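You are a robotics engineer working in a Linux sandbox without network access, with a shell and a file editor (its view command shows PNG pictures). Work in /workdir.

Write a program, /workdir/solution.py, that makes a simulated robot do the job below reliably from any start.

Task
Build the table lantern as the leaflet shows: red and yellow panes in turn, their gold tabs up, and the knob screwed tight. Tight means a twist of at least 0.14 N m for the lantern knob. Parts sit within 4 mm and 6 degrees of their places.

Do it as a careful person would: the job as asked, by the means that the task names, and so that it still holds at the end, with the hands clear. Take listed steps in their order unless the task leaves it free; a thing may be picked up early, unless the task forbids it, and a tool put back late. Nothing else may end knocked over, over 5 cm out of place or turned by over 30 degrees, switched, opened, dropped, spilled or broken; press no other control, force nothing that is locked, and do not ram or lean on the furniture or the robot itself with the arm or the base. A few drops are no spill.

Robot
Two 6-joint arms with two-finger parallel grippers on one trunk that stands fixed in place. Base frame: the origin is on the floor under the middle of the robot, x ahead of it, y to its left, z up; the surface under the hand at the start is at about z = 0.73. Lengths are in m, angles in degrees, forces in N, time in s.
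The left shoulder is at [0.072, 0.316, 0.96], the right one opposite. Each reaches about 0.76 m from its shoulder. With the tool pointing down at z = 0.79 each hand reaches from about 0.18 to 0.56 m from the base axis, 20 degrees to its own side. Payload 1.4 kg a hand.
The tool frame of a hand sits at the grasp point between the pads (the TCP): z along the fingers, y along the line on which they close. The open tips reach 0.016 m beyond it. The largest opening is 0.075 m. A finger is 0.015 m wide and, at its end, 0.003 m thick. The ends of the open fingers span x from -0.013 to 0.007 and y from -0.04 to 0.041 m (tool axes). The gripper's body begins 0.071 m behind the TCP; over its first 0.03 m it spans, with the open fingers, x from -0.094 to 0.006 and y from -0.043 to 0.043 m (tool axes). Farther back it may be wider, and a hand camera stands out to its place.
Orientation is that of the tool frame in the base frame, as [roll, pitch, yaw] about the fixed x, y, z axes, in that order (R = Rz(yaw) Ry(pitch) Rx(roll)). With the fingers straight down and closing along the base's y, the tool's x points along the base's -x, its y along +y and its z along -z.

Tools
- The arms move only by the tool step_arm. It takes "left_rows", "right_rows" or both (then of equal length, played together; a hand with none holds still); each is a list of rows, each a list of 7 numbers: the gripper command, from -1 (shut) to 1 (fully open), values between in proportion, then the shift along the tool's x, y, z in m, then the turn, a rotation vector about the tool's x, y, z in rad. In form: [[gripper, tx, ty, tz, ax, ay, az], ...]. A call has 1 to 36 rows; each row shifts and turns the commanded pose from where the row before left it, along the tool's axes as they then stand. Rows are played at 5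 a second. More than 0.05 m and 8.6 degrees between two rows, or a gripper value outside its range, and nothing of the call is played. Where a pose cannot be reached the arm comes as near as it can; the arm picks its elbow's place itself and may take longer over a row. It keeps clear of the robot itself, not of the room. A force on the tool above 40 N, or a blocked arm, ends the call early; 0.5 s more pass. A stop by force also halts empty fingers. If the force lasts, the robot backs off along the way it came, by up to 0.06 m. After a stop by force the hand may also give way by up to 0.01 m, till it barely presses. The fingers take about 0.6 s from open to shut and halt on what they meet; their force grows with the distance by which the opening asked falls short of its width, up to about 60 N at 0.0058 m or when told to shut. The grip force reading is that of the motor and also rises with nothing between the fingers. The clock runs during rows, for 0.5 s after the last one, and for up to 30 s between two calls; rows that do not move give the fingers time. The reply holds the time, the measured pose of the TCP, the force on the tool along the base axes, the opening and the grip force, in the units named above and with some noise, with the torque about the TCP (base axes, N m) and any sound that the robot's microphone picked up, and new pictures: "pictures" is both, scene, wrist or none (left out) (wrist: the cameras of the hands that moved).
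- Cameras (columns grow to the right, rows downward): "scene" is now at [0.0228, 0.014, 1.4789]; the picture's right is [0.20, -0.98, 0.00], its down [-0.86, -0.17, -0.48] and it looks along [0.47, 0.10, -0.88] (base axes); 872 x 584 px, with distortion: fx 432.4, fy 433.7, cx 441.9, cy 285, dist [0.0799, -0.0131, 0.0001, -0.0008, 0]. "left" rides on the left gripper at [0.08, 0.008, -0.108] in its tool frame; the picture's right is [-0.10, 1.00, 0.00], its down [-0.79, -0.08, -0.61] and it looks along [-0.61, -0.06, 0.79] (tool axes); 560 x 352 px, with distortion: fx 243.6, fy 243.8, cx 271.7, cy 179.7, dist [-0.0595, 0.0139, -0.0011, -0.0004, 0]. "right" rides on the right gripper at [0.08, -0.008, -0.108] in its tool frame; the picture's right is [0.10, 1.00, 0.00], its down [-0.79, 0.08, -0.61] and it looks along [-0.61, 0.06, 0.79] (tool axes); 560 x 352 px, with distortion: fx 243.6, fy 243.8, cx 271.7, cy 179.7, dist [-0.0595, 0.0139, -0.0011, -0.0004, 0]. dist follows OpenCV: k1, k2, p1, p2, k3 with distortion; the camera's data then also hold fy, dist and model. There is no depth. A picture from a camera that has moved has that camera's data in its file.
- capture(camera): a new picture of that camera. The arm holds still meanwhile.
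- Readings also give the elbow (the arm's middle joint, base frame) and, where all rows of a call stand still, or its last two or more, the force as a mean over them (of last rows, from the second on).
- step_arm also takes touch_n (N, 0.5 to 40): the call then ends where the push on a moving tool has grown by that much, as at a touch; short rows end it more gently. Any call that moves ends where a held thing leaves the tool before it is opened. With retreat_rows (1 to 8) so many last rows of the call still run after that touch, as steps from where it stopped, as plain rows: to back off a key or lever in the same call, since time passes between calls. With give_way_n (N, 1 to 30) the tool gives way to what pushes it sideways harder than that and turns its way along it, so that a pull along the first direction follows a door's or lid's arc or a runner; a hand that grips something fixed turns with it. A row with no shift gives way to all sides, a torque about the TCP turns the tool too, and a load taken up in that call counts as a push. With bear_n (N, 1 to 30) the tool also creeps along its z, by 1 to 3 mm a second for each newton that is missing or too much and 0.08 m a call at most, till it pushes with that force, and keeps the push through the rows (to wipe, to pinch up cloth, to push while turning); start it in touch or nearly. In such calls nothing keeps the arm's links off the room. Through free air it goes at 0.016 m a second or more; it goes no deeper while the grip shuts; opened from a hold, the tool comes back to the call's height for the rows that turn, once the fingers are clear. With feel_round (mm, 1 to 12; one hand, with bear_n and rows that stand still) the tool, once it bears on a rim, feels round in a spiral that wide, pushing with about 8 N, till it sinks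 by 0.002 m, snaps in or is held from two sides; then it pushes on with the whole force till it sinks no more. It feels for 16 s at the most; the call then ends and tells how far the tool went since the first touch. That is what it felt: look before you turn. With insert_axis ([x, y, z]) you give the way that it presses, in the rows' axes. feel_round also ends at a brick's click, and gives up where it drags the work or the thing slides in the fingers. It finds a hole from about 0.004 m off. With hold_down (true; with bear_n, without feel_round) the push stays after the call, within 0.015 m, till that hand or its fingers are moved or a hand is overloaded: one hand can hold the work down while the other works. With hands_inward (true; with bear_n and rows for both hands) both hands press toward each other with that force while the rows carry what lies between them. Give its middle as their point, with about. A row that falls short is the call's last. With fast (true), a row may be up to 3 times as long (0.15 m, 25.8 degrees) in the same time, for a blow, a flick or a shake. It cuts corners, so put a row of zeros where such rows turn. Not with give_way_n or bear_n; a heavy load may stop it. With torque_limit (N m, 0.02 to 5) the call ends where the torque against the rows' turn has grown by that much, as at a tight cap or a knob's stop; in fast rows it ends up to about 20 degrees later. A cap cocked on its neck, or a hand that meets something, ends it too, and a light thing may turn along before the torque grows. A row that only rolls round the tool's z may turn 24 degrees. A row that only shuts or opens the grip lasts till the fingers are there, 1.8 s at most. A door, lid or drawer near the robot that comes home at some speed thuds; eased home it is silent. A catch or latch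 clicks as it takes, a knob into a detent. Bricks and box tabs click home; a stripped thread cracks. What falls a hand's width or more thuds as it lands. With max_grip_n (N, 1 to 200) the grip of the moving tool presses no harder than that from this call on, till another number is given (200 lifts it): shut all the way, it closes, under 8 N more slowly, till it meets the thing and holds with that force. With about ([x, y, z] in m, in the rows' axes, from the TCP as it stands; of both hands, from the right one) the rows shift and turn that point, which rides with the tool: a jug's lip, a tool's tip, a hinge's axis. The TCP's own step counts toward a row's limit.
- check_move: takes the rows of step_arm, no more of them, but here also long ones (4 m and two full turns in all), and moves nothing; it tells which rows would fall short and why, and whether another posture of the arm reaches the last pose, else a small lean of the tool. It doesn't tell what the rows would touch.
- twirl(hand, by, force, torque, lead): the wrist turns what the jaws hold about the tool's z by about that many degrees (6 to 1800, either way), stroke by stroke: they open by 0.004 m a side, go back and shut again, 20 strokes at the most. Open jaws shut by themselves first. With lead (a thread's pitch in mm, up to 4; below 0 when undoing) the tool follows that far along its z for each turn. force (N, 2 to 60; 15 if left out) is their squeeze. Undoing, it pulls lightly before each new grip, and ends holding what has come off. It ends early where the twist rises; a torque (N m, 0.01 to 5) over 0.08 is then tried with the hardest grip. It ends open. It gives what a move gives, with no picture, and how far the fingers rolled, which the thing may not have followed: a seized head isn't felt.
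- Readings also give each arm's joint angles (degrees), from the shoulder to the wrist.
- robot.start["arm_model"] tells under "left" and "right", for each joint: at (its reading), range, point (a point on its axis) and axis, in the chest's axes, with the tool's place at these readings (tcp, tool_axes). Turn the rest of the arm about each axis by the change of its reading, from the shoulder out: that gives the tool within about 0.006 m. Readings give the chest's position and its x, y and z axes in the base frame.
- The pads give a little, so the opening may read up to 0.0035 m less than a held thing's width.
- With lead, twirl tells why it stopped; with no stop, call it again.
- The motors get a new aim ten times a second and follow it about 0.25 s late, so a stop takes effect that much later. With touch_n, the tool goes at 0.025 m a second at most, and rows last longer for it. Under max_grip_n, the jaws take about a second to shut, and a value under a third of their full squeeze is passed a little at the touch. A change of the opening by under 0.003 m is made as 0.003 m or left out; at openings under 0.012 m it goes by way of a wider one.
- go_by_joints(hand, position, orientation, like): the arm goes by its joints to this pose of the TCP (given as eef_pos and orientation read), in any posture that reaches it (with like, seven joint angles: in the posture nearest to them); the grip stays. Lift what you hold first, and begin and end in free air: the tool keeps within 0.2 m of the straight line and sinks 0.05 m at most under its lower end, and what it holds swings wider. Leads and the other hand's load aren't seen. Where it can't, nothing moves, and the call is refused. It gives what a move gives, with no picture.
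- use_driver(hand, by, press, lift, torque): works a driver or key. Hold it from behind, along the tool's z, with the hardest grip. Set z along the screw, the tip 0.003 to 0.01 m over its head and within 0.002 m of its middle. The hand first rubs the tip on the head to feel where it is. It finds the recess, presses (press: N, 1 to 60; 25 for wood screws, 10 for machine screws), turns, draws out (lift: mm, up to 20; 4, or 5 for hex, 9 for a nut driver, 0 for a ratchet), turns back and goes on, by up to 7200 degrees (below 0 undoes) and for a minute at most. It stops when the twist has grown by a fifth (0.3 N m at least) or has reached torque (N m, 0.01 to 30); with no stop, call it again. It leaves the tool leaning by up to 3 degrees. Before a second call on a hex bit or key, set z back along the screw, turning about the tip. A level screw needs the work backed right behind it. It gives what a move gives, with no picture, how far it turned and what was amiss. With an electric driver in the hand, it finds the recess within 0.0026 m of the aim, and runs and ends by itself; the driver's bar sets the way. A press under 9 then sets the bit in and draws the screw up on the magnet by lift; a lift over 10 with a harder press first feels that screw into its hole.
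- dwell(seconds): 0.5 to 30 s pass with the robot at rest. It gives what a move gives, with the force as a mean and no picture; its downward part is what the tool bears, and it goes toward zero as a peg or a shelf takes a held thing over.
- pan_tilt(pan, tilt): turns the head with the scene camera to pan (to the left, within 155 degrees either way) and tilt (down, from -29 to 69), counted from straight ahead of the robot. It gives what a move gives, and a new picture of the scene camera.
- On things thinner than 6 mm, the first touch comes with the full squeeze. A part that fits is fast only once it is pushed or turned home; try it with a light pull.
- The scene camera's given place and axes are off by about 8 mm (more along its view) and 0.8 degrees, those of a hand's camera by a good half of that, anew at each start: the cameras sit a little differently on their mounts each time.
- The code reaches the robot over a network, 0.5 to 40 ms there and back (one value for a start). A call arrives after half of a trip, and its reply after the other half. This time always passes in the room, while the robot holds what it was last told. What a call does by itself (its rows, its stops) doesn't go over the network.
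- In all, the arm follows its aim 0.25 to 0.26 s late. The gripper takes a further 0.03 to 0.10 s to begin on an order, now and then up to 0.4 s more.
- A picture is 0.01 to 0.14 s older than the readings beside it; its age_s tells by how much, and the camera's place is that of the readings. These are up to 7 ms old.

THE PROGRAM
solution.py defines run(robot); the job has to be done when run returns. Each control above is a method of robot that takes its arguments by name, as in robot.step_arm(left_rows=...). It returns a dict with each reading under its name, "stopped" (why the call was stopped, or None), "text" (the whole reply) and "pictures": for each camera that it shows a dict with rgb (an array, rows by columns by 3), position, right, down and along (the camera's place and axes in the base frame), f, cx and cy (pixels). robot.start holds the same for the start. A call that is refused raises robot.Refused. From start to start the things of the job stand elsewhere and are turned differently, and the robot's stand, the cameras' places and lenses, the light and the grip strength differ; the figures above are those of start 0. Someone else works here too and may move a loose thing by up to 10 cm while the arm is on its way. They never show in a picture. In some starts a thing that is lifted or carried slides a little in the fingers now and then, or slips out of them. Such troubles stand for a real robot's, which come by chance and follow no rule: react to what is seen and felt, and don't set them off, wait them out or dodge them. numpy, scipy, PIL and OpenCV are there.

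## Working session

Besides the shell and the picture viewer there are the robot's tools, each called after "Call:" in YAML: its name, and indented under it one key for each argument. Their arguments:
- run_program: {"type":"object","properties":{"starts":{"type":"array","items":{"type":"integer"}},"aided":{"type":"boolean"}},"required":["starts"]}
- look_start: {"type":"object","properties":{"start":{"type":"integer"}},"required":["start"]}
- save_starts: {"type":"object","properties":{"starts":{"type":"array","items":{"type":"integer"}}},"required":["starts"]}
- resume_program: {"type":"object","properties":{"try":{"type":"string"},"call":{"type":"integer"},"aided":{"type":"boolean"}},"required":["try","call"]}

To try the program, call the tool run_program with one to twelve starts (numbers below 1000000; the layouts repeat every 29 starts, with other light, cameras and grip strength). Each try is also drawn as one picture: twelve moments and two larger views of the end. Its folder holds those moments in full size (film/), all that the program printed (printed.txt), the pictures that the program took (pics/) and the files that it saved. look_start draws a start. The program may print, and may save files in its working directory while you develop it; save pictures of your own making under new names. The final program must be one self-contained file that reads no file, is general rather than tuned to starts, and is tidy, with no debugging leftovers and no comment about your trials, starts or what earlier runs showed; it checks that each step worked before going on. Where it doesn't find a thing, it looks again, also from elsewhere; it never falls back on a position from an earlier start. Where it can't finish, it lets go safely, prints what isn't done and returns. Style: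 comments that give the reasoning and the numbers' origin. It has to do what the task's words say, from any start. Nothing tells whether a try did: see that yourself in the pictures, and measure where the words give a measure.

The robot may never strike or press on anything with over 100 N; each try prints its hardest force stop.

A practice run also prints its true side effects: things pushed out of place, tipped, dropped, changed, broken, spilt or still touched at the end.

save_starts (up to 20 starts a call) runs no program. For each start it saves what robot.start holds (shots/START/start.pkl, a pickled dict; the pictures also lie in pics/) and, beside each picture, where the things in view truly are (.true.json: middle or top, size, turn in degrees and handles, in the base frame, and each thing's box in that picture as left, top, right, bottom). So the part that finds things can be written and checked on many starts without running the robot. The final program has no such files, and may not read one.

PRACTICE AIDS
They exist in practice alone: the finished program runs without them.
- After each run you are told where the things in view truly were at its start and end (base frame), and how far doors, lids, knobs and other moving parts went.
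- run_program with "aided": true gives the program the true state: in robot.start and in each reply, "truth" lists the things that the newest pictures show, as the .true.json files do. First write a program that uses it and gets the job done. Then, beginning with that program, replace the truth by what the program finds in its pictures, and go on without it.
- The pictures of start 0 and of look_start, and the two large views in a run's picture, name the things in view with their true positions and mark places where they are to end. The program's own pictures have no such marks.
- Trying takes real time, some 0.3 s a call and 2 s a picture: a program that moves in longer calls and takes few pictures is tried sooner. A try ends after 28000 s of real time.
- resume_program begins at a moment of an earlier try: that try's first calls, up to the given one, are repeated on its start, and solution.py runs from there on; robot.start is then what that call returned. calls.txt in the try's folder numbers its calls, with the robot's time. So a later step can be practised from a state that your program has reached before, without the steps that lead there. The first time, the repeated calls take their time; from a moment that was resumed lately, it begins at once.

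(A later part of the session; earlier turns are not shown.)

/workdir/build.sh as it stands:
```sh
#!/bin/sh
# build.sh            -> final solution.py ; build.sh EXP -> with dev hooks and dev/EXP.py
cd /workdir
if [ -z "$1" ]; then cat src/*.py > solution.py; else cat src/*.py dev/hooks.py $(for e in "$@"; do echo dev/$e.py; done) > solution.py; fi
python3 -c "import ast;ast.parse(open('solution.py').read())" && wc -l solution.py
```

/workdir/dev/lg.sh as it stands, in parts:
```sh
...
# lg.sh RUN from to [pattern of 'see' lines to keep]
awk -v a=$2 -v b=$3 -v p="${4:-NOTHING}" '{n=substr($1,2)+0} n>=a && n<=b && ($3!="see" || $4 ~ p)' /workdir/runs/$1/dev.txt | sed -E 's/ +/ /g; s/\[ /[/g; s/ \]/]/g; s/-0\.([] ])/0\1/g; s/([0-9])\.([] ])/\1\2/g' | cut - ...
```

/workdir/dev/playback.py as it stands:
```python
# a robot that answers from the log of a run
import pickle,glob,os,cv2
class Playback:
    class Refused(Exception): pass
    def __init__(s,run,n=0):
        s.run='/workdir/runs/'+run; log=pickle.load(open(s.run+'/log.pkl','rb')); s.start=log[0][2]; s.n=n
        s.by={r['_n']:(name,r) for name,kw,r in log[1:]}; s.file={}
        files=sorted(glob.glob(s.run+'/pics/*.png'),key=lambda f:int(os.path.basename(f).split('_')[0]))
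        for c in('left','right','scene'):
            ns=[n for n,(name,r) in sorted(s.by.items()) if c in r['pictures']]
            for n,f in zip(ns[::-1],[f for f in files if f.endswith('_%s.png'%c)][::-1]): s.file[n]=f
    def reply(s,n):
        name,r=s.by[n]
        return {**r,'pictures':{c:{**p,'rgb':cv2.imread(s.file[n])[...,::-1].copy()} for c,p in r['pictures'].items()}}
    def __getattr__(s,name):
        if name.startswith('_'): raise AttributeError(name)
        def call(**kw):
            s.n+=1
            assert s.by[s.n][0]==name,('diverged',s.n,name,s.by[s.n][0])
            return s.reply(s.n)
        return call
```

```bash
cd /workdir; export OMP_NUM_THREADS=1 OPENBLAS_NUM_THREADS=1; for s in 145 146 147 148 149 150 151 152 153 154 155 156; do n=$(grep -m1 "> add_one" runs/042_start$s/dev.txt | sed -E 's/^\[([0-9]+).*/\1/'); echo 042_start$s:$n; done > /tmp/list.txt
(head -6 /tmp/list.txt | xargs env Q=1 python3 dev/rp.py >/tmp/a.txt 2>&1 &  tail -6 /tmp/list.txt | xargs env Q=1 python3 dev/rp.py >/tmp/b.txt 2>&1; wait)
for s in 145 146 147 148 149 150 151 152 153 154 155 156; do n=$(grep start$s /tmp/list.txt | cut -d: -f2); echo "$s new: $(grep -A1 'find . [a-z]* knob' /tmp/rp/042_start$s/dev.txt | grep '< find' | sed -E 's/ +/ /g; s/< find//' | tr '\n' ';')"; echo "    old: $(awk -v b=$n '{n=substr($1,2)+0} n<=b' runs/042_start$s/dev.txt | grep -A1 'find . [a-z]* knob' | grep '< find' | sed -E 's/ +/ /g; s/< find//' | tr '\n' ';')"; done | cut -c1-260
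```

```text
145 new: [5 14s]  True [ 390.9 -429.9 744. ] yaw 95.0 tilt 90.0;[21 14s]  True [ 393.7 -432.7 744. ] yaw 150.3 tilt 90.0;
    old: [5 14s]  True [ 397.4 -433.5 744. ] yaw 111.6 tilt 90.0;[21 98s]  True [ 394.1 -432. 744. ] yaw -88.5 tilt 90.0;
146 new: [5 13s]  True [ 272.9 -328.3 744. ] yaw -99.1 tilt 90.0;[17 13s]  True [ 270.1 -330.2 744. ] yaw -116.7 tilt 90.0;
    old: [5 13s]  True [ 266.7 -331.3 744. ] yaw -3.1 tilt 90.0;[17 90s]  True [ 268.1 -330. 744. ] yaw 74.9 tilt 90.0;
147 new: [5 13s]  True [ 347.5 -487.4 744. ] yaw 99.7 tilt 90.0;[40 13s]  True [ 350.5 -486.2 744. ] yaw 92.2 tilt 90.0;
    old: [5 13s]  True [ 346.9 -488.2 744. ] yaw 98.6 tilt 90.0;[40 138s]  True [ 348.8 -485.6 744. ] yaw 101.6 tilt 90.0;
148 new: [5 13s]  True [ 271.6 -405.2 744. ] yaw 95.1 tilt 90.0;[17 13s]  True [ 269.4 -404.3 744. ] yaw 91.5 tilt 90.0;
    old: [5 13s]  True [ 271.5 -404.3 744. ] yaw 104.4 tilt 90.0;[17 86s]  True [ 269.6 -403. 744. ] yaw 110.2 tilt 90.0;
149 new: [5 12s]  True [ 358.5 -550.9 744. ] yaw -64.9 tilt 90.0;[41 12s]  True [ 364.3 -546.8 744. ] yaw 118.2 tilt 90.0;
    old: [5 12s]  True [ 358.4 -549.6 744. ] yaw -60.6 tilt 90.0;[41 144s]  True [ 361. -547.5 744. ] yaw 117.9 tilt 90.0;
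150 new: [5 10s]  True [ 424.7 -458.4 744. ] yaw 153.0 tilt 90.0;[19 10s]  True [ 419.6 -459.5 744. ] yaw 153.0 tilt 90.0;
    old: [5 10s]  True [ 424.8 -457.9 744. ] yaw 153.3 tilt 90.0;[19 87s]  True [ 420.7 -459.8 744. ] yaw 152.9 tilt 90.0;
151 new: [5 10s]  False [0. 0. 0.] yaw 0.0 tilt 0.0;[7 10s]  False [0. 0. 0.] yaw 0.0 tilt 0.0;[9 10s]  False [0. 0. 0.] yaw 0.0 tilt 0.0;[13 10s]  False [0. 0. 0.] yaw 0.0 tilt 0.0;[15 10s]  False [0. 0. 0.] yaw 0.0 tilt 0.0;[19 10s]  True [185.1 32.6 744. ] 
    old: [5 10s]  False [0. 0. 0.] yaw 0.0 tilt 0.0;[7 45s]  False [0. 0. 0.] yaw 0.0 tilt 0.0;[9 55s]  False [0. 0. 0.] yaw 0.0 tilt 0.0;[13 71s]  False [0. 0. 0.] yaw 0.0 tilt 0.0;[15 78s]  False [0. 0. 0.] yaw 0.0 tilt 0.0;[19 95s]  True [185.2 31.3 744. ] 
152 new: [5 10s]  True [ 228.7 -439.3 744. ] yaw 172.9 tilt 90.0;[17 10s]  True [ 235.3 -436.2 744. ] yaw -169.0 tilt 90.0;
    old: [5 10s]  True [ 228.9 -440.3 744. ] yaw 172.9 tilt 90.0;[17 84s]  True [ 233.6 -437.6 744. ] yaw 174.5 tilt 90.0;
153 new: [6 15s]  True [ 511.7 -356.7 744. ] yaw 62.8 tilt 90.0;[40 15s]  True [ 512.5 -353.7 744. ] yaw 73.5 tilt 90.0;
    old: [6 15s]  True [ 511.7 -356.7 744. ] yaw 62.8 tilt 90.0;[40 140s]  True [ 512.5 -353.8 744. ] yaw 71.0 tilt 90.0;
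154 new: [5 13s]  True [ 351.1 -427.3 744. ] yaw -104.1 tilt 90.0;[39 13s]  True [ 353.9 -424.5 744. ] yaw -137.9 tilt 90.0;
    old: [5 13s]  True [ 346.3 -430.3 744. ] yaw 59.9 tilt 90.0;[39 135s]  True [ 349. -427.9 744. ] yaw -152.7 tilt 90.0;
155 new: [6 16s]  True [ 304.3 -409.1 744. ] yaw -37.4 tilt 90.0;[18 16s]  True [ 307.9 -409.4 744. ] yaw -36.7 tilt 90.0;
    old: [6 16s]  True [ 304.2 -409.1 744. ] yaw -36.3 tilt 90.0;[18 93s]  True [ 308.7 -409.7 744. ] yaw 147.4 tilt 90.0;
156 new: [5 13s]  True [ 274.5 -429.4 744. ] yaw 57.4 tilt 90.0;[19 13s]  True [ 279.2 -428.8 744. ] yaw 68.9 tilt 90.0;
    old: [5 13s]  True [ 277.8 -430.1 744. ] yaw 57.3 tilt 90.0;[19 90s]  True [ 281.3 -427.8 744. ] yaw 54.7 tilt 90.0;
```

```bash
cd /workdir; export OMP_NUM_THREADS=1 OPENBLAS_NUM_THREADS=1; HOOKS=1 python3 dev/sim.py 2 | cut -c1-250; rm -rf src_v11; cp -r src src_v11; ./build.sh events full
```

```text
2 [1000. 1000.] sim 754 cpu 89 calls 342 pics 254 foot[444  37] conv 4.2 caR40/29 poL30/17 poL25/19 poL25/19 poL25/29 poL25/29 poL25/33 crR20/18 paL35/15 paL35/16 paL50/17 paL30/16 paL50/17 paL50/27 roR35/17 knR45/11 screwL 13
2591 solution.py
```

Call:
run_program:
  starts: [157,158,159,160,161,162,163,164,165,166,167,168]

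```text
start 157: the program ran to its end; ended at 1409 s after 749 calls; force stops 0; side effects: none; picture: runs/044_start157/film.png
truly, at the start (base frame, m): lantern foot middle [0.378, -0.012, 0.75], turned -80.0 degrees; battery candle middle [0.537, -0.04, 0.777], turned 16.0 degrees; lantern post middle [0.346, 0.22, 0.82], turned 175.0 degrees; lantern post middle [0.401, 0.216, 0.82], turned 175.0 degrees; lantern post middle [0.456, 0.211, 0.82], turned 175.0 degrees; lantern post middle [0.342, 0.166, 0.82], turned 175.0 degrees; lantern post middle [0.397, 0.162, 0.82], turned 175.0 degrees; lantern post middle [0.451, 0.157, 0.82], turned 175.0 degrees; fish pane middle [0.266, 0.312, 0.82], turned -92.0 degrees; blossom pane middle [0.312, 0.31, 0.82], turned -92.0 degrees; fish pane middle [0.412, 0.306, 0.82], turned -92.0 degrees; blossom pane middle [0.365, 0.308, 0.82], turned -92.0 degrees; fish pane middle [0.462, 0.304, 0.82], turned -92.0 degrees; blossom pane middle [0.512, 0.303, 0.82], turned -92.0 degrees; crown frame middle [0.391, -0.275, 0.736], turned -107.0 degrees; lantern roof middle [0.65, -0.296, 0.779], turned -89.0 degrees
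truly, at the end (base frame, m): lantern foot middle [0.378, -0.012, 0.75], turned -80.0 degrees; battery candle middle [0.378, -0.012, 0.803], turned 27.0 degrees; lantern post middle [0.443, 0.043, 0.827], turned 144.0 degrees; lantern post middle [0.363, 0.072, 0.827], turned 162.0 degrees; lantern post middle [0.312, -0.067, 0.827], turned 127.0 degrees; lantern post middle [0.298, 0.017, 0.827], turned 145.0 degrees; blossom pane middle [0.404, 0.057, 0.832], turned 159.0 degrees; fish pane middle [0.45, 0.001, 0.832], turned -81.0 degrees; blossom pane middle [0.305, -0.024, 0.832], turned 99.0 degrees; fish pane middle [0.331, 0.045, 0.832], turned -141.0 degrees; crown frame middle [0.378, -0.012, 0.891], turned -20.0 degrees; lantern roof middle [0.378, -0.012, 0.938], turned -22.0 degrees; lantern knob middle [0.378, -0.012, 0.993], turned -107.0 degrees; pane rack middle [0.389, 0.307, 0.75], turned -92.0 degrees
The lantern is built and its knob is tight.

start 158: the program ran to its end; ended at 1427 s after 783 calls; force stops 0; side effects: none; picture: runs/044_start158/film.png
truly, at the start (base frame, m): lantern foot middle [0.464, -0.053, 0.75], turned 167.0 degrees; battery candle middle [0.622, -0.254, 0.777], turned 70.0 degrees; lantern post middle [0.41, 0.171, 0.82], turned -164.0 degrees; lantern post middle [0.463, 0.186, 0.82], turned -164.0 degrees; lantern post middle [0.516, 0.201, 0.82], turned -164.0 degrees; lantern post middle [0.424, 0.119, 0.82], turned -164.0 degrees; lantern post middle [0.477, 0.134, 0.82], turned -164.0 degrees; lantern post middle [0.53, 0.149, 0.82], turned -164.0 degrees; fish pane middle [0.392, 0.299, 0.82], turned -75.0 degrees; blossom pane middle [0.437, 0.311, 0.82], turned -75.0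 degrees; fish pane middle [0.534, 0.338, 0.82], turned -75.0 degrees; blossom pane middle [0.488, 0.325, 0.82], turned -75.0 degrees; fish pane middle [0.582, 0.351, 0.82], turned -75.0 degrees; blossom pane middle [0.63, 0.364, 0.82], turned -75.0 degrees; crown frame middle [0.406, -0.311, 0.736], turned -81.0 degrees; lantern roof middle [0.568, -0.478, 0.779], turned -111.0 degrees
truly, at the end (base frame, m): lantern foot middle [0.378, -0.024, 0.75], turned 155.0 degrees; battery candle middle [0.379, -0.023, 0.803], turned 105.0 degrees; lantern post middle [0.448, 0.025, 0.827], turned 166.0 degrees; lantern post middle [0.371, 0.061, 0.827], turned 171.0 degrees; lantern post middle [0.308, -0.073, 0.827], turned 169.0 degrees; lantern post middle [0.301, 0.012, 0.827], turned 157.0 degrees; fish pane middle [0.41, 0.042, 0.832], turned -26.0 degrees; blossom pane middle [0.451, -0.019, 0.832], turned -86.0 degrees; fish pane middle [0.305, -0.029, 0.832], turned -86.0 degrees; blossom pane middle [0.336, 0.037, 0.832], turned -146.0 degrees; crown frame middle [0.378, -0.024, 0.891], turned -26.0 degrees; lantern roof middle [0.378, -0.024, 0.938], turned -27.0 degrees; lantern knob middle [0.378, -0.024, 0.993], turned -143.0 degrees
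The lantern is built and its knob is tight.

start 159: the program ran to its end; ended at 1492 s after 776 calls; force stops 0; side effects: none; picture: runs/044_start159/film.png
truly, at the start (base frame, m): lantern foot middle [0.366, -0.061, 0.75], turned -96.0 degrees; battery candle middle [0.553, -0.243, 0.777], turned -120.0 degrees; lantern post middle [0.325, 0.174, 0.82], turned -173.0 degrees; lantern post middle [0.379, 0.181, 0.82], turned -173.0 degrees; lantern post middle [0.434, 0.188, 0.82], turned -173.0 degrees; lantern post middle [0.332, 0.12, 0.82], turned -173.0 degrees; lantern post middle [0.386, 0.128, 0.82], turned -173.0 degrees; lantern post middle [0.441, 0.135, 0.82], turned -173.0 degrees; fish pane middle [0.355, 0.306, 0.82], turned -88.0 degrees; blossom pane middle [0.402, 0.308, 0.82], turned -88.0 degrees; fish pane middle [0.502, 0.312, 0.82], turned -88.0 degrees; blossom pane middle [0.455, 0.31, 0.82], turned -88.0 degrees; fish pane middle [0.552, 0.314, 0.82], turned -88.0 degrees; blossom pane middle [0.602, 0.316, 0.82], turned -88.0 degrees; crown frame middle [0.339, -0.329, 0.736], turned -64.0 degrees; lantern roof middle [0.631, -0.5, 0.779], turned 120.0 degrees
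truly, at the end (base frame, m): lantern foot middle [0.352, -0.046, 0.75], turned -108.0 degrees; lantern post middle [0.435, -0.028, 0.827], turned 160.0 degrees; lantern post middle [0.378, 0.035, 0.827], turned 163.0 degrees; lantern post middle [0.326, -0.127, 0.827], turned 163.0 degrees; lantern post middle [0.269, -0.064, 0.827], turned 147.0 degrees; lantern post middle [0.295, 0.017, 0.827], turned 162.0 degrees; fish pane middle [0.407, 0.003, 0.832], turned -49.0 degrees; blossom pane middle [0.298, -0.096, 0.832], turned -49.0 degrees; fish pane middle [0.367, -0.118, 0.832], turned -169.0 degrees; blossom pane middle [0.338, 0.026, 0.832], turned -169.0 degrees; fish pane middle [0.282, -0.023, 0.832], turned -109.0 degrees; crown frame middle [0.352, -0.046, 0.891], turned -48.0 degrees; lantern roof middle [0.352, -0.046, 0.938], turned -170.0 degrees; lantern knob middle [0.352, -0.046, 0.993], turned 177.0 degrees; pane rack middle [0.479, 0.311, 0.75], turned -88.0 degrees
Trouble: the knob is not where it was
The lantern is built and its knob is tight.

start 160: the program ran to its end; ended at 1393 s after 741 calls; force stops 0; side effects: none; picture: runs/044_start160/film.png
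truly, at the start (base frame, m): lantern foot middle [0.352, 0.121, 0.75], turned -173.0 degrees; battery candle middle [0.601, -0.071, 0.777], turned 124.0 degrees; lantern post middle [0.365, 0.322, 0.82], turned 180.0 degrees; lantern post middle [0.42, 0.322, 0.82], turned 180.0 degrees; lantern post middle [0.475, 0.322, 0.82], turned 180.0 degrees; lantern post middle [0.365, 0.268, 0.82], turned 180.0 degrees; lantern post middle [0.42, 0.268, 0.82], turned 180.0 degrees; lantern post middle [0.475, 0.268, 0.82], turned 180.0 degrees; fish pane middle [0.416, 0.42, 0.82], turned -62.0 degrees; blossom pane middle [0.458, 0.442, 0.82], turned -62.0 degrees; fish pane middle [0.546, 0.489, 0.82], turned -62.0 degrees; blossom pane middle [0.504, 0.467, 0.82], turned -62.0 degrees; fish pane middle [0.59, 0.512, 0.82], turned -62.0 degrees; blossom pane middle [0.634, 0.536, 0.82], turned -62.0 degrees; crown frame middle [0.362, -0.128, 0.736], turned -82.0 degrees; lantern roof middle [0.632, -0.327, 0.779], turned 109.0 degrees
truly, at the end (base frame, m): lantern foot middle [0.352, 0.12, 0.75], turned -173.0 degrees; lantern post middle [0.319, 0.042, 0.827], turned 124.0 degrees; lantern post middle [0.268, 0.109, 0.827], turned 83.0 degrees; lantern post middle [0.436, 0.131, 0.827], turned 143.0 degrees; lantern post middle [0.385, 0.199, 0.827], turned 159.0 degrees; lantern post middle [0.301, 0.188, 0.827], turned -143.0 degrees; fish pane middle [0.412, 0.164, 0.832], turned -54.0 degrees; blossom pane middle [0.293, 0.076, 0.832], turned -54.0 degrees; fish pane middle [0.284, 0.148, 0.832], turned -113.0 degrees; blossom pane middle [0.344, 0.194, 0.832], turned -174.0 degrees; crown frame middle [0.352, 0.12, 0.891], turned 7.0 degrees; lantern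 roof middle [0.352, 0.12, 0.938], turned -175.0 degrees; lantern knob middle [0.352, 0.12, 0.993], turned -128.0 degrees; post holder middle [0.419, 0.295, 0.746], turned -90.0 degrees
The lantern is built and its knob is tight.

start 161: the program ran to its end; ended at 1432 s after 765 calls; force stops 0; side effects: none; picture: runs/044_start161/film.png
truly, at the start (base frame, m): lantern foot middle [0.403, 0.031, 0.75], turned 179.0 degrees; battery candle middle [0.496, -0.143, 0.777], turned -94.0 degrees; lantern post middle [0.362, 0.226, 0.82], turned -180.0 degrees; lantern post middle [0.417, 0.226, 0.82], turned -180.0 degrees; lantern post middle [0.472, 0.226, 0.82], turned -180.0 degrees; lantern post middle [0.362, 0.172, 0.82], turned -180.0 degrees; lantern post middle [0.417, 0.172, 0.82], turned -180.0 degrees; lantern post middle [0.472, 0.172, 0.82], turned -180.0 degrees; fish pane middle [0.314, 0.329, 0.82], turned -77.0 degrees; blossom pane middle [0.36, 0.34, 0.82], turned -77.0 degrees; fish pane middle [0.457, 0.363, 0.82], turned -77.0 degrees; blossom pane middle [0.411, 0.352, 0.82], turned -77.0 degrees; fish pane middle [0.506, 0.375, 0.82], turned -77.0 degrees; blossom pane middle [0.555, 0.386, 0.82], turned -77.0 degrees; crown frame middle [0.32, -0.362, 0.736], turned -180.0 degrees; lantern roof middle [0.627, -0.431, 0.779], turned 1.0 degrees
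truly, at the end (base frame, m): lantern foot middle [0.403, 0.031, 0.75], turned 179.0 degrees; lantern post middle [0.359, -0.042, 0.827], turned 152.0 degrees; lantern post middle [0.318, 0.032, 0.827], turned 151.0 degrees; lantern post middle [0.488, 0.03, 0.827], turned 163.0 degrees; lantern post middle [0.446, 0.104, 0.827], turned 176.0 degrees; lantern post middle [0.361, 0.105, 0.827], turned 165.0 degrees; fish pane middle [0.404, 0.105, 0.832], turned -2.0 degrees; fish pane middle [0.338, -0.004, 0.832], turned -62.0 degrees; blossom pane middle [0.467, 0.067, 0.832], turned -61.0 degrees; fish pane middle [0.465, -0.008, 0.832], turned -122.0 degrees; blossom pane middle [0.34, 0.069, 0.832], turned -122.0 degrees; crown frame middle [0.403, 0.031, 0.891], turned 119.0 degrees; lantern roof middle [0.403, 0.031, 0.938], turned 57.0 degrees; lantern knob middle [0.403, 0.031, 0.993], turned -136.0 degrees; pane rack middle [0.434, 0.358, 0.75], turned -77.0 degrees
Trouble: the rack is not where it was
The lantern is built and its knob is tight.

start 162: the program ran to its end; ended at 1367 s after 742 calls; force stops 0; side effects: none; picture: runs/044_start162/film.png
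truly, at the start (base frame, m): lantern foot middle [0.357, 0.07, 0.75], turned 0.0 degrees; battery candle middle [0.544, -0.163, 0.777], turned -59.0 degrees; lantern post middle [0.329, 0.263, 0.82], turned -151.0 degrees; lantern post middle [0.378, 0.289, 0.82], turned -151.0 degrees; lantern post middle [0.426, 0.316, 0.82], turned -151.0 degrees; lantern post middle [0.355, 0.216, 0.82], turned -151.0 degrees; lantern post middle [0.404, 0.242, 0.82], turned -151.0 degrees; lantern post middle [0.452, 0.269, 0.82], turned -151.0 degrees; fish pane middle [0.336, 0.412, 0.82], turned -91.0 degrees; blossom pane middle [0.383, 0.411, 0.82], turned -91.0 degrees; fish pane middle [0.483, 0.409, 0.82], turned -91.0 degrees; blossom pane middle [0.436, 0.41, 0.82], turned -91.0 degrees; fish pane middle [0.533, 0.407, 0.82], turned -91.0 degrees; blossom pane middle [0.583, 0.406, 0.82], turned -91.0 degrees; crown frame middle [0.361, -0.18, 0.736], turned 114.0 degrees; lantern roof middle [0.624, -0.417, 0.779], turned -111.0 degrees
truly, at the end (base frame, m): lantern foot middle [0.357, 0.07, 0.75], turned 0.0 degrees; lantern post middle [0.314, -0.003, 0.827], turned 149.0 degrees; lantern post middle [0.272, 0.071, 0.827], turned 150.0 degrees; lantern post middle [0.442, 0.069, 0.827], turned -166.0 degrees; lantern post middle [0.4, 0.143, 0.827], turned -180.0 degrees; lantern post middle [0.315, 0.144, 0.827], turned 148.0 degrees; fish pane middle [0.421, 0.105, 0.832], turned 119.0 degrees; blossom pane middle [0.292, 0.035, 0.832], turned 119.0 degrees; fish pane middle [0.294, 0.108, 0.832], turned -121.0 degrees; blossom pane middle [0.358, 0.143, 0.832], turned 179.0 degrees; blossom pane middle [0.419, 0.031, 0.832], turned -122.0 degrees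; crown frame middle [0.356, 0.069, 0.891], turned 119.0 degrees; lantern roof middle [0.356, 0.069, 0.938], turned -62.0 degrees; lantern knob middle [0.356, 0.069, 0.993], turned -79.0 degrees; post holder middle [0.39, 0.266, 0.746], turned -61.0 degrees; pane rack middle [0.46, 0.409, 0.75], turned -91.0 degrees
The lantern is built and its knob is tight.

start 163: the program ran to its end; ended at 1543 s after 821 calls; force stops 0; side effects: none; picture: runs/044_start163/film.png
truly, at the start (base frame, m): lantern foot middle [0.498, -0.007, 0.75], turned -74.0 degrees; battery candle middle [0.573, -0.193, 0.777], turned -31.0 degrees; lantern post middle [0.277, 0.241, 0.82], turned 175.0 degrees; lantern post middle [0.332, 0.236, 0.82], turned 175.0 degrees; lantern post middle [0.386, 0.231, 0.82], turned 175.0 degrees; lantern post middle [0.272, 0.187, 0.82], turned 175.0 degrees; lantern post middle [0.327, 0.182, 0.82], turned 175.0 degrees; lantern post middle [0.382, 0.178, 0.82], turned 175.0 degrees; fish pane middle [0.333, 0.407, 0.82], turned -103.0 degrees; blossom pane middle [0.379, 0.396, 0.82], turned -103.0 degrees; fish pane middle [0.476, 0.373, 0.82], turned -103.0 degrees; blossom pane middle [0.43, 0.384, 0.82], turned -103.0 degrees; fish pane middle [0.525, 0.361, 0.82], turned -103.0 degrees; blossom pane middle [0.573, 0.349, 0.82], turned -103.0 degrees; crown frame middle [0.396, -0.332, 0.736], turned -165.0 degrees; lantern roof middle [0.677, -0.387, 0.779], turned 8.0 degrees
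truly, at the end (base frame, m): lantern foot middle [0.414, 0.036, 0.75], turned -61.0 degrees; lantern post middle [0.37, -0.036, 0.827], turned 177.0 degrees; lantern post middle [0.329, 0.038, 0.827], turned 147.0 degrees; lantern post middle [0.499, 0.034, 0.827], turned 118.0 degrees; lantern post middle [0.459, 0.109, 0.827], turned 177.0 degrees; lantern post middle [0.374, 0.111, 0.827], turned 160.0 degrees; blossom pane middle [0.35, 0.0, 0.832], turned 118.0 degrees; fish pane middle [0.479, 0.07, 0.832], turned 118.0 degrees; blossom pane middle [0.416, 0.11, 0.832], turned 178.0 degrees; fish pane middle [0.351, 0.074, 0.832], turned -122.0 degrees; blossom pane middle [0.477, -0.003, 0.832], turned -122.0 degrees; crown frame middle [0.414, 0.036, 0.891], turned -122.0 degrees; lantern roof middle [0.414, 0.036, 0.938], turned 57.0 degrees; lantern knob middle [0.414, 0.036, 0.993], turned -140.0 degrees; pane rack middle [0.453, 0.378, 0.75], turned -103.0 degrees; post holder middle [0.329, 0.209, 0.746], turned -95.0 degrees
Trouble: the candle slipped out of the fingers
The lantern is built and its knob is tight.

start 164: the program ran to its end; ended at 1507 s after 792 calls; force stops 0; side effects: none; picture: runs/044_start164/film.png
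truly, at the start (base frame, m): lantern foot middle [0.405, -0.03, 0.75], turned -90.0 degrees; battery candle middle [0.517, -0.188, 0.777], turned -98.0 degrees; lantern post middle [0.258, 0.204, 0.82], turned 168.0 degrees; lantern post middle [0.312, 0.193, 0.82], turned 168.0 degrees; lantern post middle [0.366, 0.182, 0.82], turned 168.0 degrees; lantern post middle [0.247, 0.151, 0.82], turned 168.0 degrees; lantern post middle [0.301, 0.14, 0.82], turned 168.0 degrees; lantern post middle [0.355, 0.129, 0.82], turned 168.0 degrees; fish pane middle [0.34, 0.393, 0.82], turned -107.0 degrees; blossom pane middle [0.385, 0.38, 0.82], turned -107.0 degrees; fish pane middle [0.481, 0.351, 0.82], turned -107.0 degrees; blossom pane middle [0.436, 0.365, 0.82], turned -107.0 degrees; fish pane middle [0.529, 0.337, 0.82], turned -107.0 degrees; blossom pane middle [0.577, 0.322, 0.82], turned -107.0 degrees; crown frame middle [0.305, -0.282, 0.736], turned -78.0 degrees; lantern roof middle [0.663, -0.432, 0.779], turned -62.0 degrees
truly, at the end (base frame, m): lantern foot middle [0.38, -0.031, 0.75], turned -78.0 degrees; battery candle middle [0.379, -0.032, 0.803], turned -70.0 degrees; lantern post middle [0.461, -0.058, 0.827], turned -154.0 degrees; lantern post middle [0.443, 0.026, 0.827], turned -154.0 degrees; lantern post middle [0.362, 0.052, 0.827], turned 147.0 degrees; lantern post middle [0.316, -0.088, 0.827], turned 178.0 degrees; lantern post middle [0.299, -0.005, 0.827], turned 149.0 degrees; fish pane middle [0.452, -0.017, 0.832], turned 101.0 degrees; blossom pane middle [0.404, 0.038, 0.832], turned 161.0 degrees; fish pane middle [0.355, -0.101, 0.832], turned 161.0 degrees; blossom pane middle [0.308, -0.046, 0.832], turned 101.0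 degrees; fish pane middle [0.331, 0.024, 0.832], turned -139.0 degrees; crown frame middle [0.38, -0.031, 0.891], turned -139.0 degrees; lantern roof middle [0.38, -0.031, 0.938], turned -20.0 degrees; lantern knob middle [0.38, -0.031, 0.993], turned -81.0 degrees; pane rack middle [0.458, 0.358, 0.75], turned -107.0 degrees
The lantern is built and its knob is tight.

start 165: the program ran to its end; ended at 1406 s after 741 calls; force stops 0; side effects: none; picture: runs/044_start165/film.png
truly, at the start (base frame, m): lantern foot middle [0.361, -0.038, 0.75], turned 179.0 degrees; battery candle middle [0.417, -0.242, 0.777], turned -12.0 degrees; lantern post middle [0.429, 0.157, 0.82], turned -173.0 degrees; lantern post middle [0.483, 0.164, 0.82], turned -173.0 degrees; lantern post middle [0.538, 0.171, 0.82], turned -173.0 degrees; lantern post middle [0.435, 0.103, 0.82], turned -173.0 degrees; lantern post middle [0.49, 0.11, 0.82], turned -173.0 degrees; lantern post middle [0.545, 0.117, 0.82], turned -173.0 degrees; fish pane middle [0.259, 0.298, 0.82], turned -79.0 degrees; blossom pane middle [0.304, 0.311, 0.82], turned -79.0 degrees; fish pane middle [0.402, 0.33, 0.82], turned -79.0 degrees; blossom pane middle [0.354, 0.321, 0.82], turned -79.0 degrees; fish pane middle [0.451, 0.34, 0.82], turned -79.0 degrees; blossom pane middle [0.5, 0.349, 0.82], turned -79.0 degrees; crown frame middle [0.281, -0.405, 0.736], turned 85.0 degrees; lantern roof middle [0.566, -0.509, 0.779], turned -15.0 degrees
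truly, at the end (base frame, m): lantern foot middle [0.361, -0.038, 0.75], turned 179.0 degrees; lantern post middle [0.317, -0.111, 0.827], turned 148.0 degrees; lantern post middle [0.276, -0.037, 0.827], turned 148.0 degrees; lantern post middle [0.446, -0.039, 0.827], turned 161.0 degrees; lantern post middle [0.404, 0.035, 0.827], turned 163.0 degrees; lantern post middle [0.319, 0.036, 0.827], turned 163.0 degrees; fish pane middle [0.425, -0.003, 0.832], turned -62.0 degrees; blossom pane middle [0.296, -0.073, 0.832], turned -62.0 degrees; blossom pane middle [0.423, -0.077, 0.832], turned -121.0 degrees; fish pane middle [0.298, 0.001, 0.832], turned -121.0 degrees; blossom pane middle [0.362, 0.035, 0.832], turned 178.0 degrees; crown frame middle [0.361, -0.038, 0.891], turned 59.0 degrees; lantern roof middle [0.361, -0.038, 0.938], turned 57.0 degrees; lantern knob middle [0.361, -0.038, 0.993], turned -74.0 degrees; pane rack middle [0.379, 0.325, 0.75], turned -79.0 degrees
The lantern is built and its knob is tight.

start 166: the program ran to its end; ended at 1405 s after 752 calls; force stops 0; side effects: none; picture: runs/044_start166/film.png
truly, at the start (base frame, m): lantern foot middle [0.445, 0.081, 0.75], turned 11.0 degrees; battery candle middle [0.545, -0.102, 0.777], turned -34.0 degrees; lantern post middle [0.269, 0.319, 0.82], turned -166.0 degrees; lantern post middle [0.323, 0.333, 0.82], turned -166.0 degrees; lantern post middle [0.376, 0.346, 0.82], turned -166.0 degrees; lantern post middle [0.282, 0.267, 0.82], turned -166.0 degrees; lantern post middle [0.335, 0.28, 0.82], turned -166.0 degrees; lantern post middle [0.389, 0.293, 0.82], turned -166.0 degrees; fish pane middle [0.274, 0.44, 0.82], turned -78.0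 degrees; blossom pane middle [0.32, 0.45, 0.82], turned -78.0 degrees; fish pane middle [0.418, 0.47, 0.82], turned -78.0 degrees; blossom pane middle [0.372, 0.461, 0.82], turned -78.0 degrees; fish pane middle [0.467, 0.481, 0.82], turned -78.0 degrees; blossom pane middle [0.516, 0.491, 0.82], turned -78.0 degrees; crown frame middle [0.375, -0.179, 0.736], turned -82.0 degrees; lantern roof middle [0.591, -0.299, 0.779], turned -92.0 degrees
truly, at the end (base frame, m): lantern foot middle [0.445, 0.08, 0.75], turned 11.0 degrees; lantern post middle [0.418, 0.0, 0.827], turned 72.0 degrees; lantern post middle [0.362, 0.064, 0.827], turned 131.0 degrees; lantern post middle [0.529, 0.097, 0.827], turned 104.0 degrees; lantern post middle [0.473, 0.161, 0.827], turned 117.0 degrees; lantern post middle [0.389, 0.144, 0.827], turned 158.0 degrees; blossom pane middle [0.501, 0.129, 0.832], turned 130.0 degrees; fish pane middle [0.39, 0.032, 0.832], turned 131.0 degrees; blossom pane middle [0.376, 0.105, 0.832], turned -110.0 degrees; fish pane middle [0.431, 0.153, 0.832], turned -170.0 degrees; blossom pane middle [0.46, 0.008, 0.832], turned -169.0 degrees; crown frame middle [0.445, 0.081, 0.891], turned -49.0 degrees; lantern roof middle [0.445, 0.081, 0.938], turned -51.0 degrees; lantern knob middle [0.445, 0.081, 0.993], turned -141.0 degrees; post holder middle [0.329, 0.307, 0.746], turned -76.0 degrees; pane rack middle [0.394, 0.465, 0.75], turned -78.0 degrees
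The lantern is built and its knob is tight.

start 167: the program ran to its end; ended at 1345 s after 747 calls; force stops 0; side effects: none; picture: runs/044_start167/film.png
truly, at the start (base frame, m): lantern foot middle [0.447, 0.101, 0.75], turned -19.0 degrees; battery candle middle [0.603, 0.295, 0.777], turned -14.0 degrees; lantern post middle [0.422, 0.335, 0.82], turned 174.0 degrees; lantern post middle [0.477, 0.329, 0.82], turned 174.0 degrees; lantern post middle [0.531, 0.323, 0.82], turned 174.0 degrees; lantern post middle [0.416, 0.281, 0.82], turned 174.0 degrees; lantern post middle [0.471, 0.275, 0.82], turned 174.0 degrees; lantern post middle [0.526, 0.269, 0.82], turned 174.0 degrees; fish pane middle [0.34, 0.501, 0.82], turned -101.0 degrees; blossom pane middle [0.387, 0.492, 0.82], turned -101.0 degrees; fish pane middle [0.485, 0.473, 0.82], turned -101.0 degrees; blossom pane middle [0.439, 0.482, 0.82], turned -101.0 degrees; fish pane middle [0.534, 0.464, 0.82], turned -101.0 degrees; blossom pane middle [0.583, 0.454, 0.82], turned -101.0 degrees; crown frame middle [0.446, -0.197, 0.736], turned -82.0 degrees; lantern roof middle [0.725, -0.285, 0.779], turned 50.0 degrees
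truly, at the end (base frame, m): lantern foot middle [0.447, 0.101, 0.75], turned -19.0 degrees; battery candle middle [0.447, 0.101, 0.803], turned -4.0 degrees; lantern post middle [0.463, 0.017, 0.827], turned 129.0 degrees; lantern post middle [0.382, 0.045, 0.827], turned 145.0 degrees; lantern post middle [0.366, 0.129, 0.827], turned 129.0 degrees; lantern post middle [0.527, 0.073, 0.827], turned 140.0 degrees; lantern post middle [0.511, 0.157, 0.827], turned 162.0 degrees; lantern post middle [0.431, 0.184, 0.827], turned 160.0 degrees; blossom pane middle [0.422, 0.031, 0.832], turned 160.0 degrees; fish pane middle [0.471, 0.171, 0.832], turned 160.0 degrees; blossom pane middle [0.399, 0.157, 0.832], turned -140.0 degrees; fish pane middle [0.374, 0.088, 0.832], turned -80.0 degrees; crown frame middle [0.447, 0.101, 0.891], turned -20.0 degrees; lantern roof middle [0.447, 0.101, 0.938], turned 99.0 degrees; lantern knob middle [0.447, 0.101, 0.993], turned -111.0 degrees; pane rack middle [0.462, 0.478, 0.75], turned -101.0 degrees
The lantern is built and its knob is tight.

start 168: the program ran to its end; ended at 1459 s after 789 calls; force stops 0; side effects: none; picture: runs/044_start168/film.png
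truly, at the start (base frame, m): lantern foot middle [0.401, 0.025, 0.75], turned -88.0 degrees; battery candle middle [0.254, -0.392, 0.777], turned 116.0 degrees; lantern post middle [0.261, 0.239, 0.82], turned -178.0 degrees; lantern post middle [0.316, 0.241, 0.82], turned -178.0 degrees; lantern post middle [0.371, 0.243, 0.82], turned -178.0 degrees; lantern post middle [0.263, 0.185, 0.82], turned -178.0 degrees; lantern post middle [0.318, 0.187, 0.82], turned -178.0 degrees; lantern post middle [0.373, 0.189, 0.82], turned -178.0 degrees; fish pane middle [0.275, 0.457, 0.82], turned -113.0 degrees; blossom pane middle [0.319, 0.439, 0.82], turned -113.0 degrees; fish pane middle [0.411, 0.4, 0.82], turned -113.0 degrees; blossom pane middle [0.368, 0.418, 0.82], turned -113.0 degrees; fish pane middle [0.458, 0.381, 0.82], turned -113.0 degrees; blossom pane middle [0.504, 0.362, 0.82], turned -113.0 degrees; crown frame middle [0.31, -0.215, 0.736], turned -78.0 degrees; lantern roof middle [0.438, -0.328, 0.779], turned -62.0 degrees
truly, at the end (base frame, m): lantern foot middle [0.401, 0.025, 0.75], turned -88.0 degrees; battery candle middle [0.401, 0.024, 0.803], turned -90.0 degrees; lantern post middle [0.473, 0.07, 0.827], turned -151.0 degrees; lantern post middle [0.399, 0.11, 0.827], turned 164.0 degrees; lantern post middle [0.404, -0.06, 0.827], turned -136.0 degrees; lantern post middle [0.329, -0.02, 0.827], turned 165.0 degrees; lantern post middle [0.326, 0.066, 0.827], turned 152.0 degrees; fish pane middle [0.438, -0.038, 0.832], turned -149.0 degrees; blossom pane middle [0.475, 0.026, 0.832], turned -89.0 degrees; fish pane middle [0.437, 0.089, 0.832], turned 151.0 degrees; blossom pane middle [0.366, -0.04, 0.832], turned 151.0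 degrees; fish pane middle [0.328, 0.024, 0.832], turned -89.0 degrees; blossom pane middle [0.362, 0.088, 0.832], turned -149.0 degrees; crown frame middle [0.401, 0.025, 0.891], turned 31.0 degrees; lantern roof middle [0.401, 0.025, 0.938], turned -30.0 degrees; lantern knob middle [0.401, 0.025, 0.993], turned -133.0 degrees
The lantern is built and its knob is tight.
```

```bash
cd /workdir; cat dev/st.py | head -40; python3 dev/st.py 044 2>&1 | cut -c1-260 | tail -40
```

```text
# per insertion: tries, settle calls, time
import sys,re,glob
for run in sorted(sum((glob.glob('/workdir/runs/%s*'%a) for a in sys.argv[1:]),[])):
    out=[]; cur=None
    for l in open(run+'/dev.txt'):
        m=re.match(r'\[(\d+) (\d+)s\]\s+(.*)',l)
        if not m: continue
        n,t,b=int(m[1]),int(m[2]),m[3]
        if b.startswith('> take '): w=b.split()[-1].strip('w)'); side=b.split('(')[1][0].upper()
        if b.startswith('> insert'): cur=[b.split()[2][:2]+side+(w if b.split()[2][:2]=='pa' else '')+'@%d'%n,'',0]; out.append(cur)
        if cur and b.startswith('< sink'): cur[1]+='+' if 'True' in b else '-'
        if cur and b.startswith('settle'): cur[2]+=int(b.split()[-1])
        if b.startswith('< insert'): cur=None
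        if b.startswith('TROUBLE'): out.append(['<%d %s>'%(n,b[11:]),'',0]); cur=None
        if b.startswith('> shunt') or b.startswith('> put_down') or b.startswith('> screw'): out.append(['[%s@%d]'%(b[2:].split(' [')[0],n),'',0])
        if b.startswith('< turn'): out.append(['t%s/%s'%(b.split()[5],b.split()[9]),'',0])
        if b.startswith('END'): out.append([b+' sim %d'%t,'',0])
    print(run.split('/')[-1],' '.join(a+b+(str(c) if c else '') for a,b,c in out))
044_start157 caR@29+5 poL@67+1 poL@100+1 poL@132+ poL@164+1 poL@196+1 poL@230+ crR@264+ paL5@297+7 paL5@336+ paL5@371+3 paL60@409+3 paL60@445+3 paL60@482+ roR@522+ knR@559+3 [screw@580] t6.2/0.10 t6.0/0.09 t5.8/0.06 t5.4/-0.03 t5.0/0.10 t4.8/0.10 t4.3/0.04 t4.
044_start158 [put_down foot@26] caR@51+ poL@84+1 poL@117+2 poL@152+ poL@184+2 poL@218+2 poL@252+ crR@288+1 paL5@321+ paL60@356+3 paL5@398+2 paL60@435+2 paL60@471+3 paL60@510+3 roR@555+1 knR@593+3 [screw@614] t6.0/0.08 t5.8/0.10 t5.5/0.08 t5.2/0.08 t4.9/0.07 t4
044_start159 [put_down foot@28] caR@52+ poL@85+ poL@117+ poL@151+ poL@183+ poL@215+ poL@247+ crR@282+ paL5@314+ paL5@350+2 paL60@388+ paL60@423+1 paL60@459+1 paL60@495+1 roR@540+ <569 take the knob is not where it was> knR@589+ [screw@607] t6.0/0.07 t5.9/0.03 
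044_start160 caR@31+1 poL@65+1 poL@98+ poL@130+ poL@163+ poL@197+ poL@228+ crL@264+ paL5@294+2 paL5@331+1 paL60@368+1 paL60@404+1 paL60@441+2 paL60@480+1 roR@522+ knR@557+2 [screw@577] t6.1/0.15 t6.1/0.05 t5.9/0.06 t5.6/0.10 t5.4/0.09 t5.0/0.06 t4.6/0.13 t4.3/
044_start161 caR@29+ poL@62+ poL@94+1 poL@128+6 poL@168+2 poL@203+2 poL@237+ crR@272+ paL5@304+ paL60@339+1 paL5@374+3 paL5@412+3 paL60@451+1 <479 take the rack is not where it was> paL60@499+ roR@540+ knR@576+4 [screw@598] t5.9/0.05 t5.8/0.12 t5.5/0.07 t5.3/0
044_start162 caR@29+3 poL@64+ poL@96+ poL@128+ poL@159+ poL@191+ poL@222+ crR@256+ paL5@290+3 paL5@329+ paL5@363+2 paL60@400+ paL60@436+3 paL60@475+1 roR@518+ knR@554+7 [screw@580] t6.2/0.08 t6.2/0.04 t5.9/0.04 t5.6/0.10 t5.3/0.06 t5.0/0.05 t4.6/0.09 t4.2/0.07
044_start163 [put_down foot@29] <53 add_one the candle slipped out of the fingers> [shunt candle .@63] [put_down candle@75] caR@100+2 poL@134+2 poL@167+1 poL@201+ poL@234+2 poL@268+1 poL@300+ crR@336+1 paL60@370+ paL5@408+2 paL5@445+1 paL5@481+1 paL60@517+ paL
044_start164 [put_down foot@26] caR@50+2 poL@84+ poR@120+ poL@154+3 poL@190+3 poL@225+ poL@256+1 crR@291+1 paL5@326+7 paL5@369+ paL5@404+2 paL5@443+3 paL60@481+6 paL60@521+5 roR@565+ knR@601+4 [screw@623] t6.2/0.04 t6.1/0.08 t5.9/0.11 t5.5/0.08 t5.2/0.06 t4.9/
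044_start165 caR@30+ poL@63+1 poL@96+ poL@128+1 poL@162+2 poL@197+1 poL@231+1 crR@268+ paL5@300+ paL5@336+2 paL60@374+3 paL60@411+ paL60@444+2 paL60@481+1 roR@524+1 knR@562+ [screw@580] t6.0/0.10 t6.0/0.09 t5.6/0.03 t5.3/0.12 t5.1/0.07 t4.8/0.07 t4.5/0.08 t4.1
044_start166 caR@30+2 poL@65+3 poL@99+4 poL@136+ poL@168+2 poL@201+ poL@233+ crL@266+ paL60@297+3 paL5@337+2 paL60@375+1 paL5@413+2 paL5@450+ paL60@485+2 roR@528+2 knR@565+6 [screw@589] t6.3/0.04 t6.0/0.08 t6.0/0.09 t5.5/0.06 t5.0/0.12 t4.6/0.13 t4.4/0.09 t4.1
044_start167 caL@32+ poL@64+1 poL@97+1 poL@131+ poL@165+ poL@196+1 poL@230+ crR@265+ paL60@298+2 paL5@336+2 paL60@374+1 paL5@411+1 paL60@447+ paL60@483+2 roR@526+ knR@561+3 [screw@581] t6.4/0.04 t6.3/0.11 t6.0/0.07 t5.7/0.07 t5.3/0.05 t5.0/0.08 t4.7/0.04 t4.2/
044_start168 caR@32+2 poL@67+3 poL@102+ poL@134+1 poL@167+ poL@200+ poL@233+1 crR@269+1 paL60@304+3 paL60@344+1 paL5@380+ paL5@413+ paL60@447+3 paL60@485+1 roR@527-----+3 knR@600+4 [screw@624] t6.5/0.10 t6.3/0.07 t6.0/0.09 t5.7/0.10 t5.4/0.10 t5.0/0.07 t4.7/0.
```

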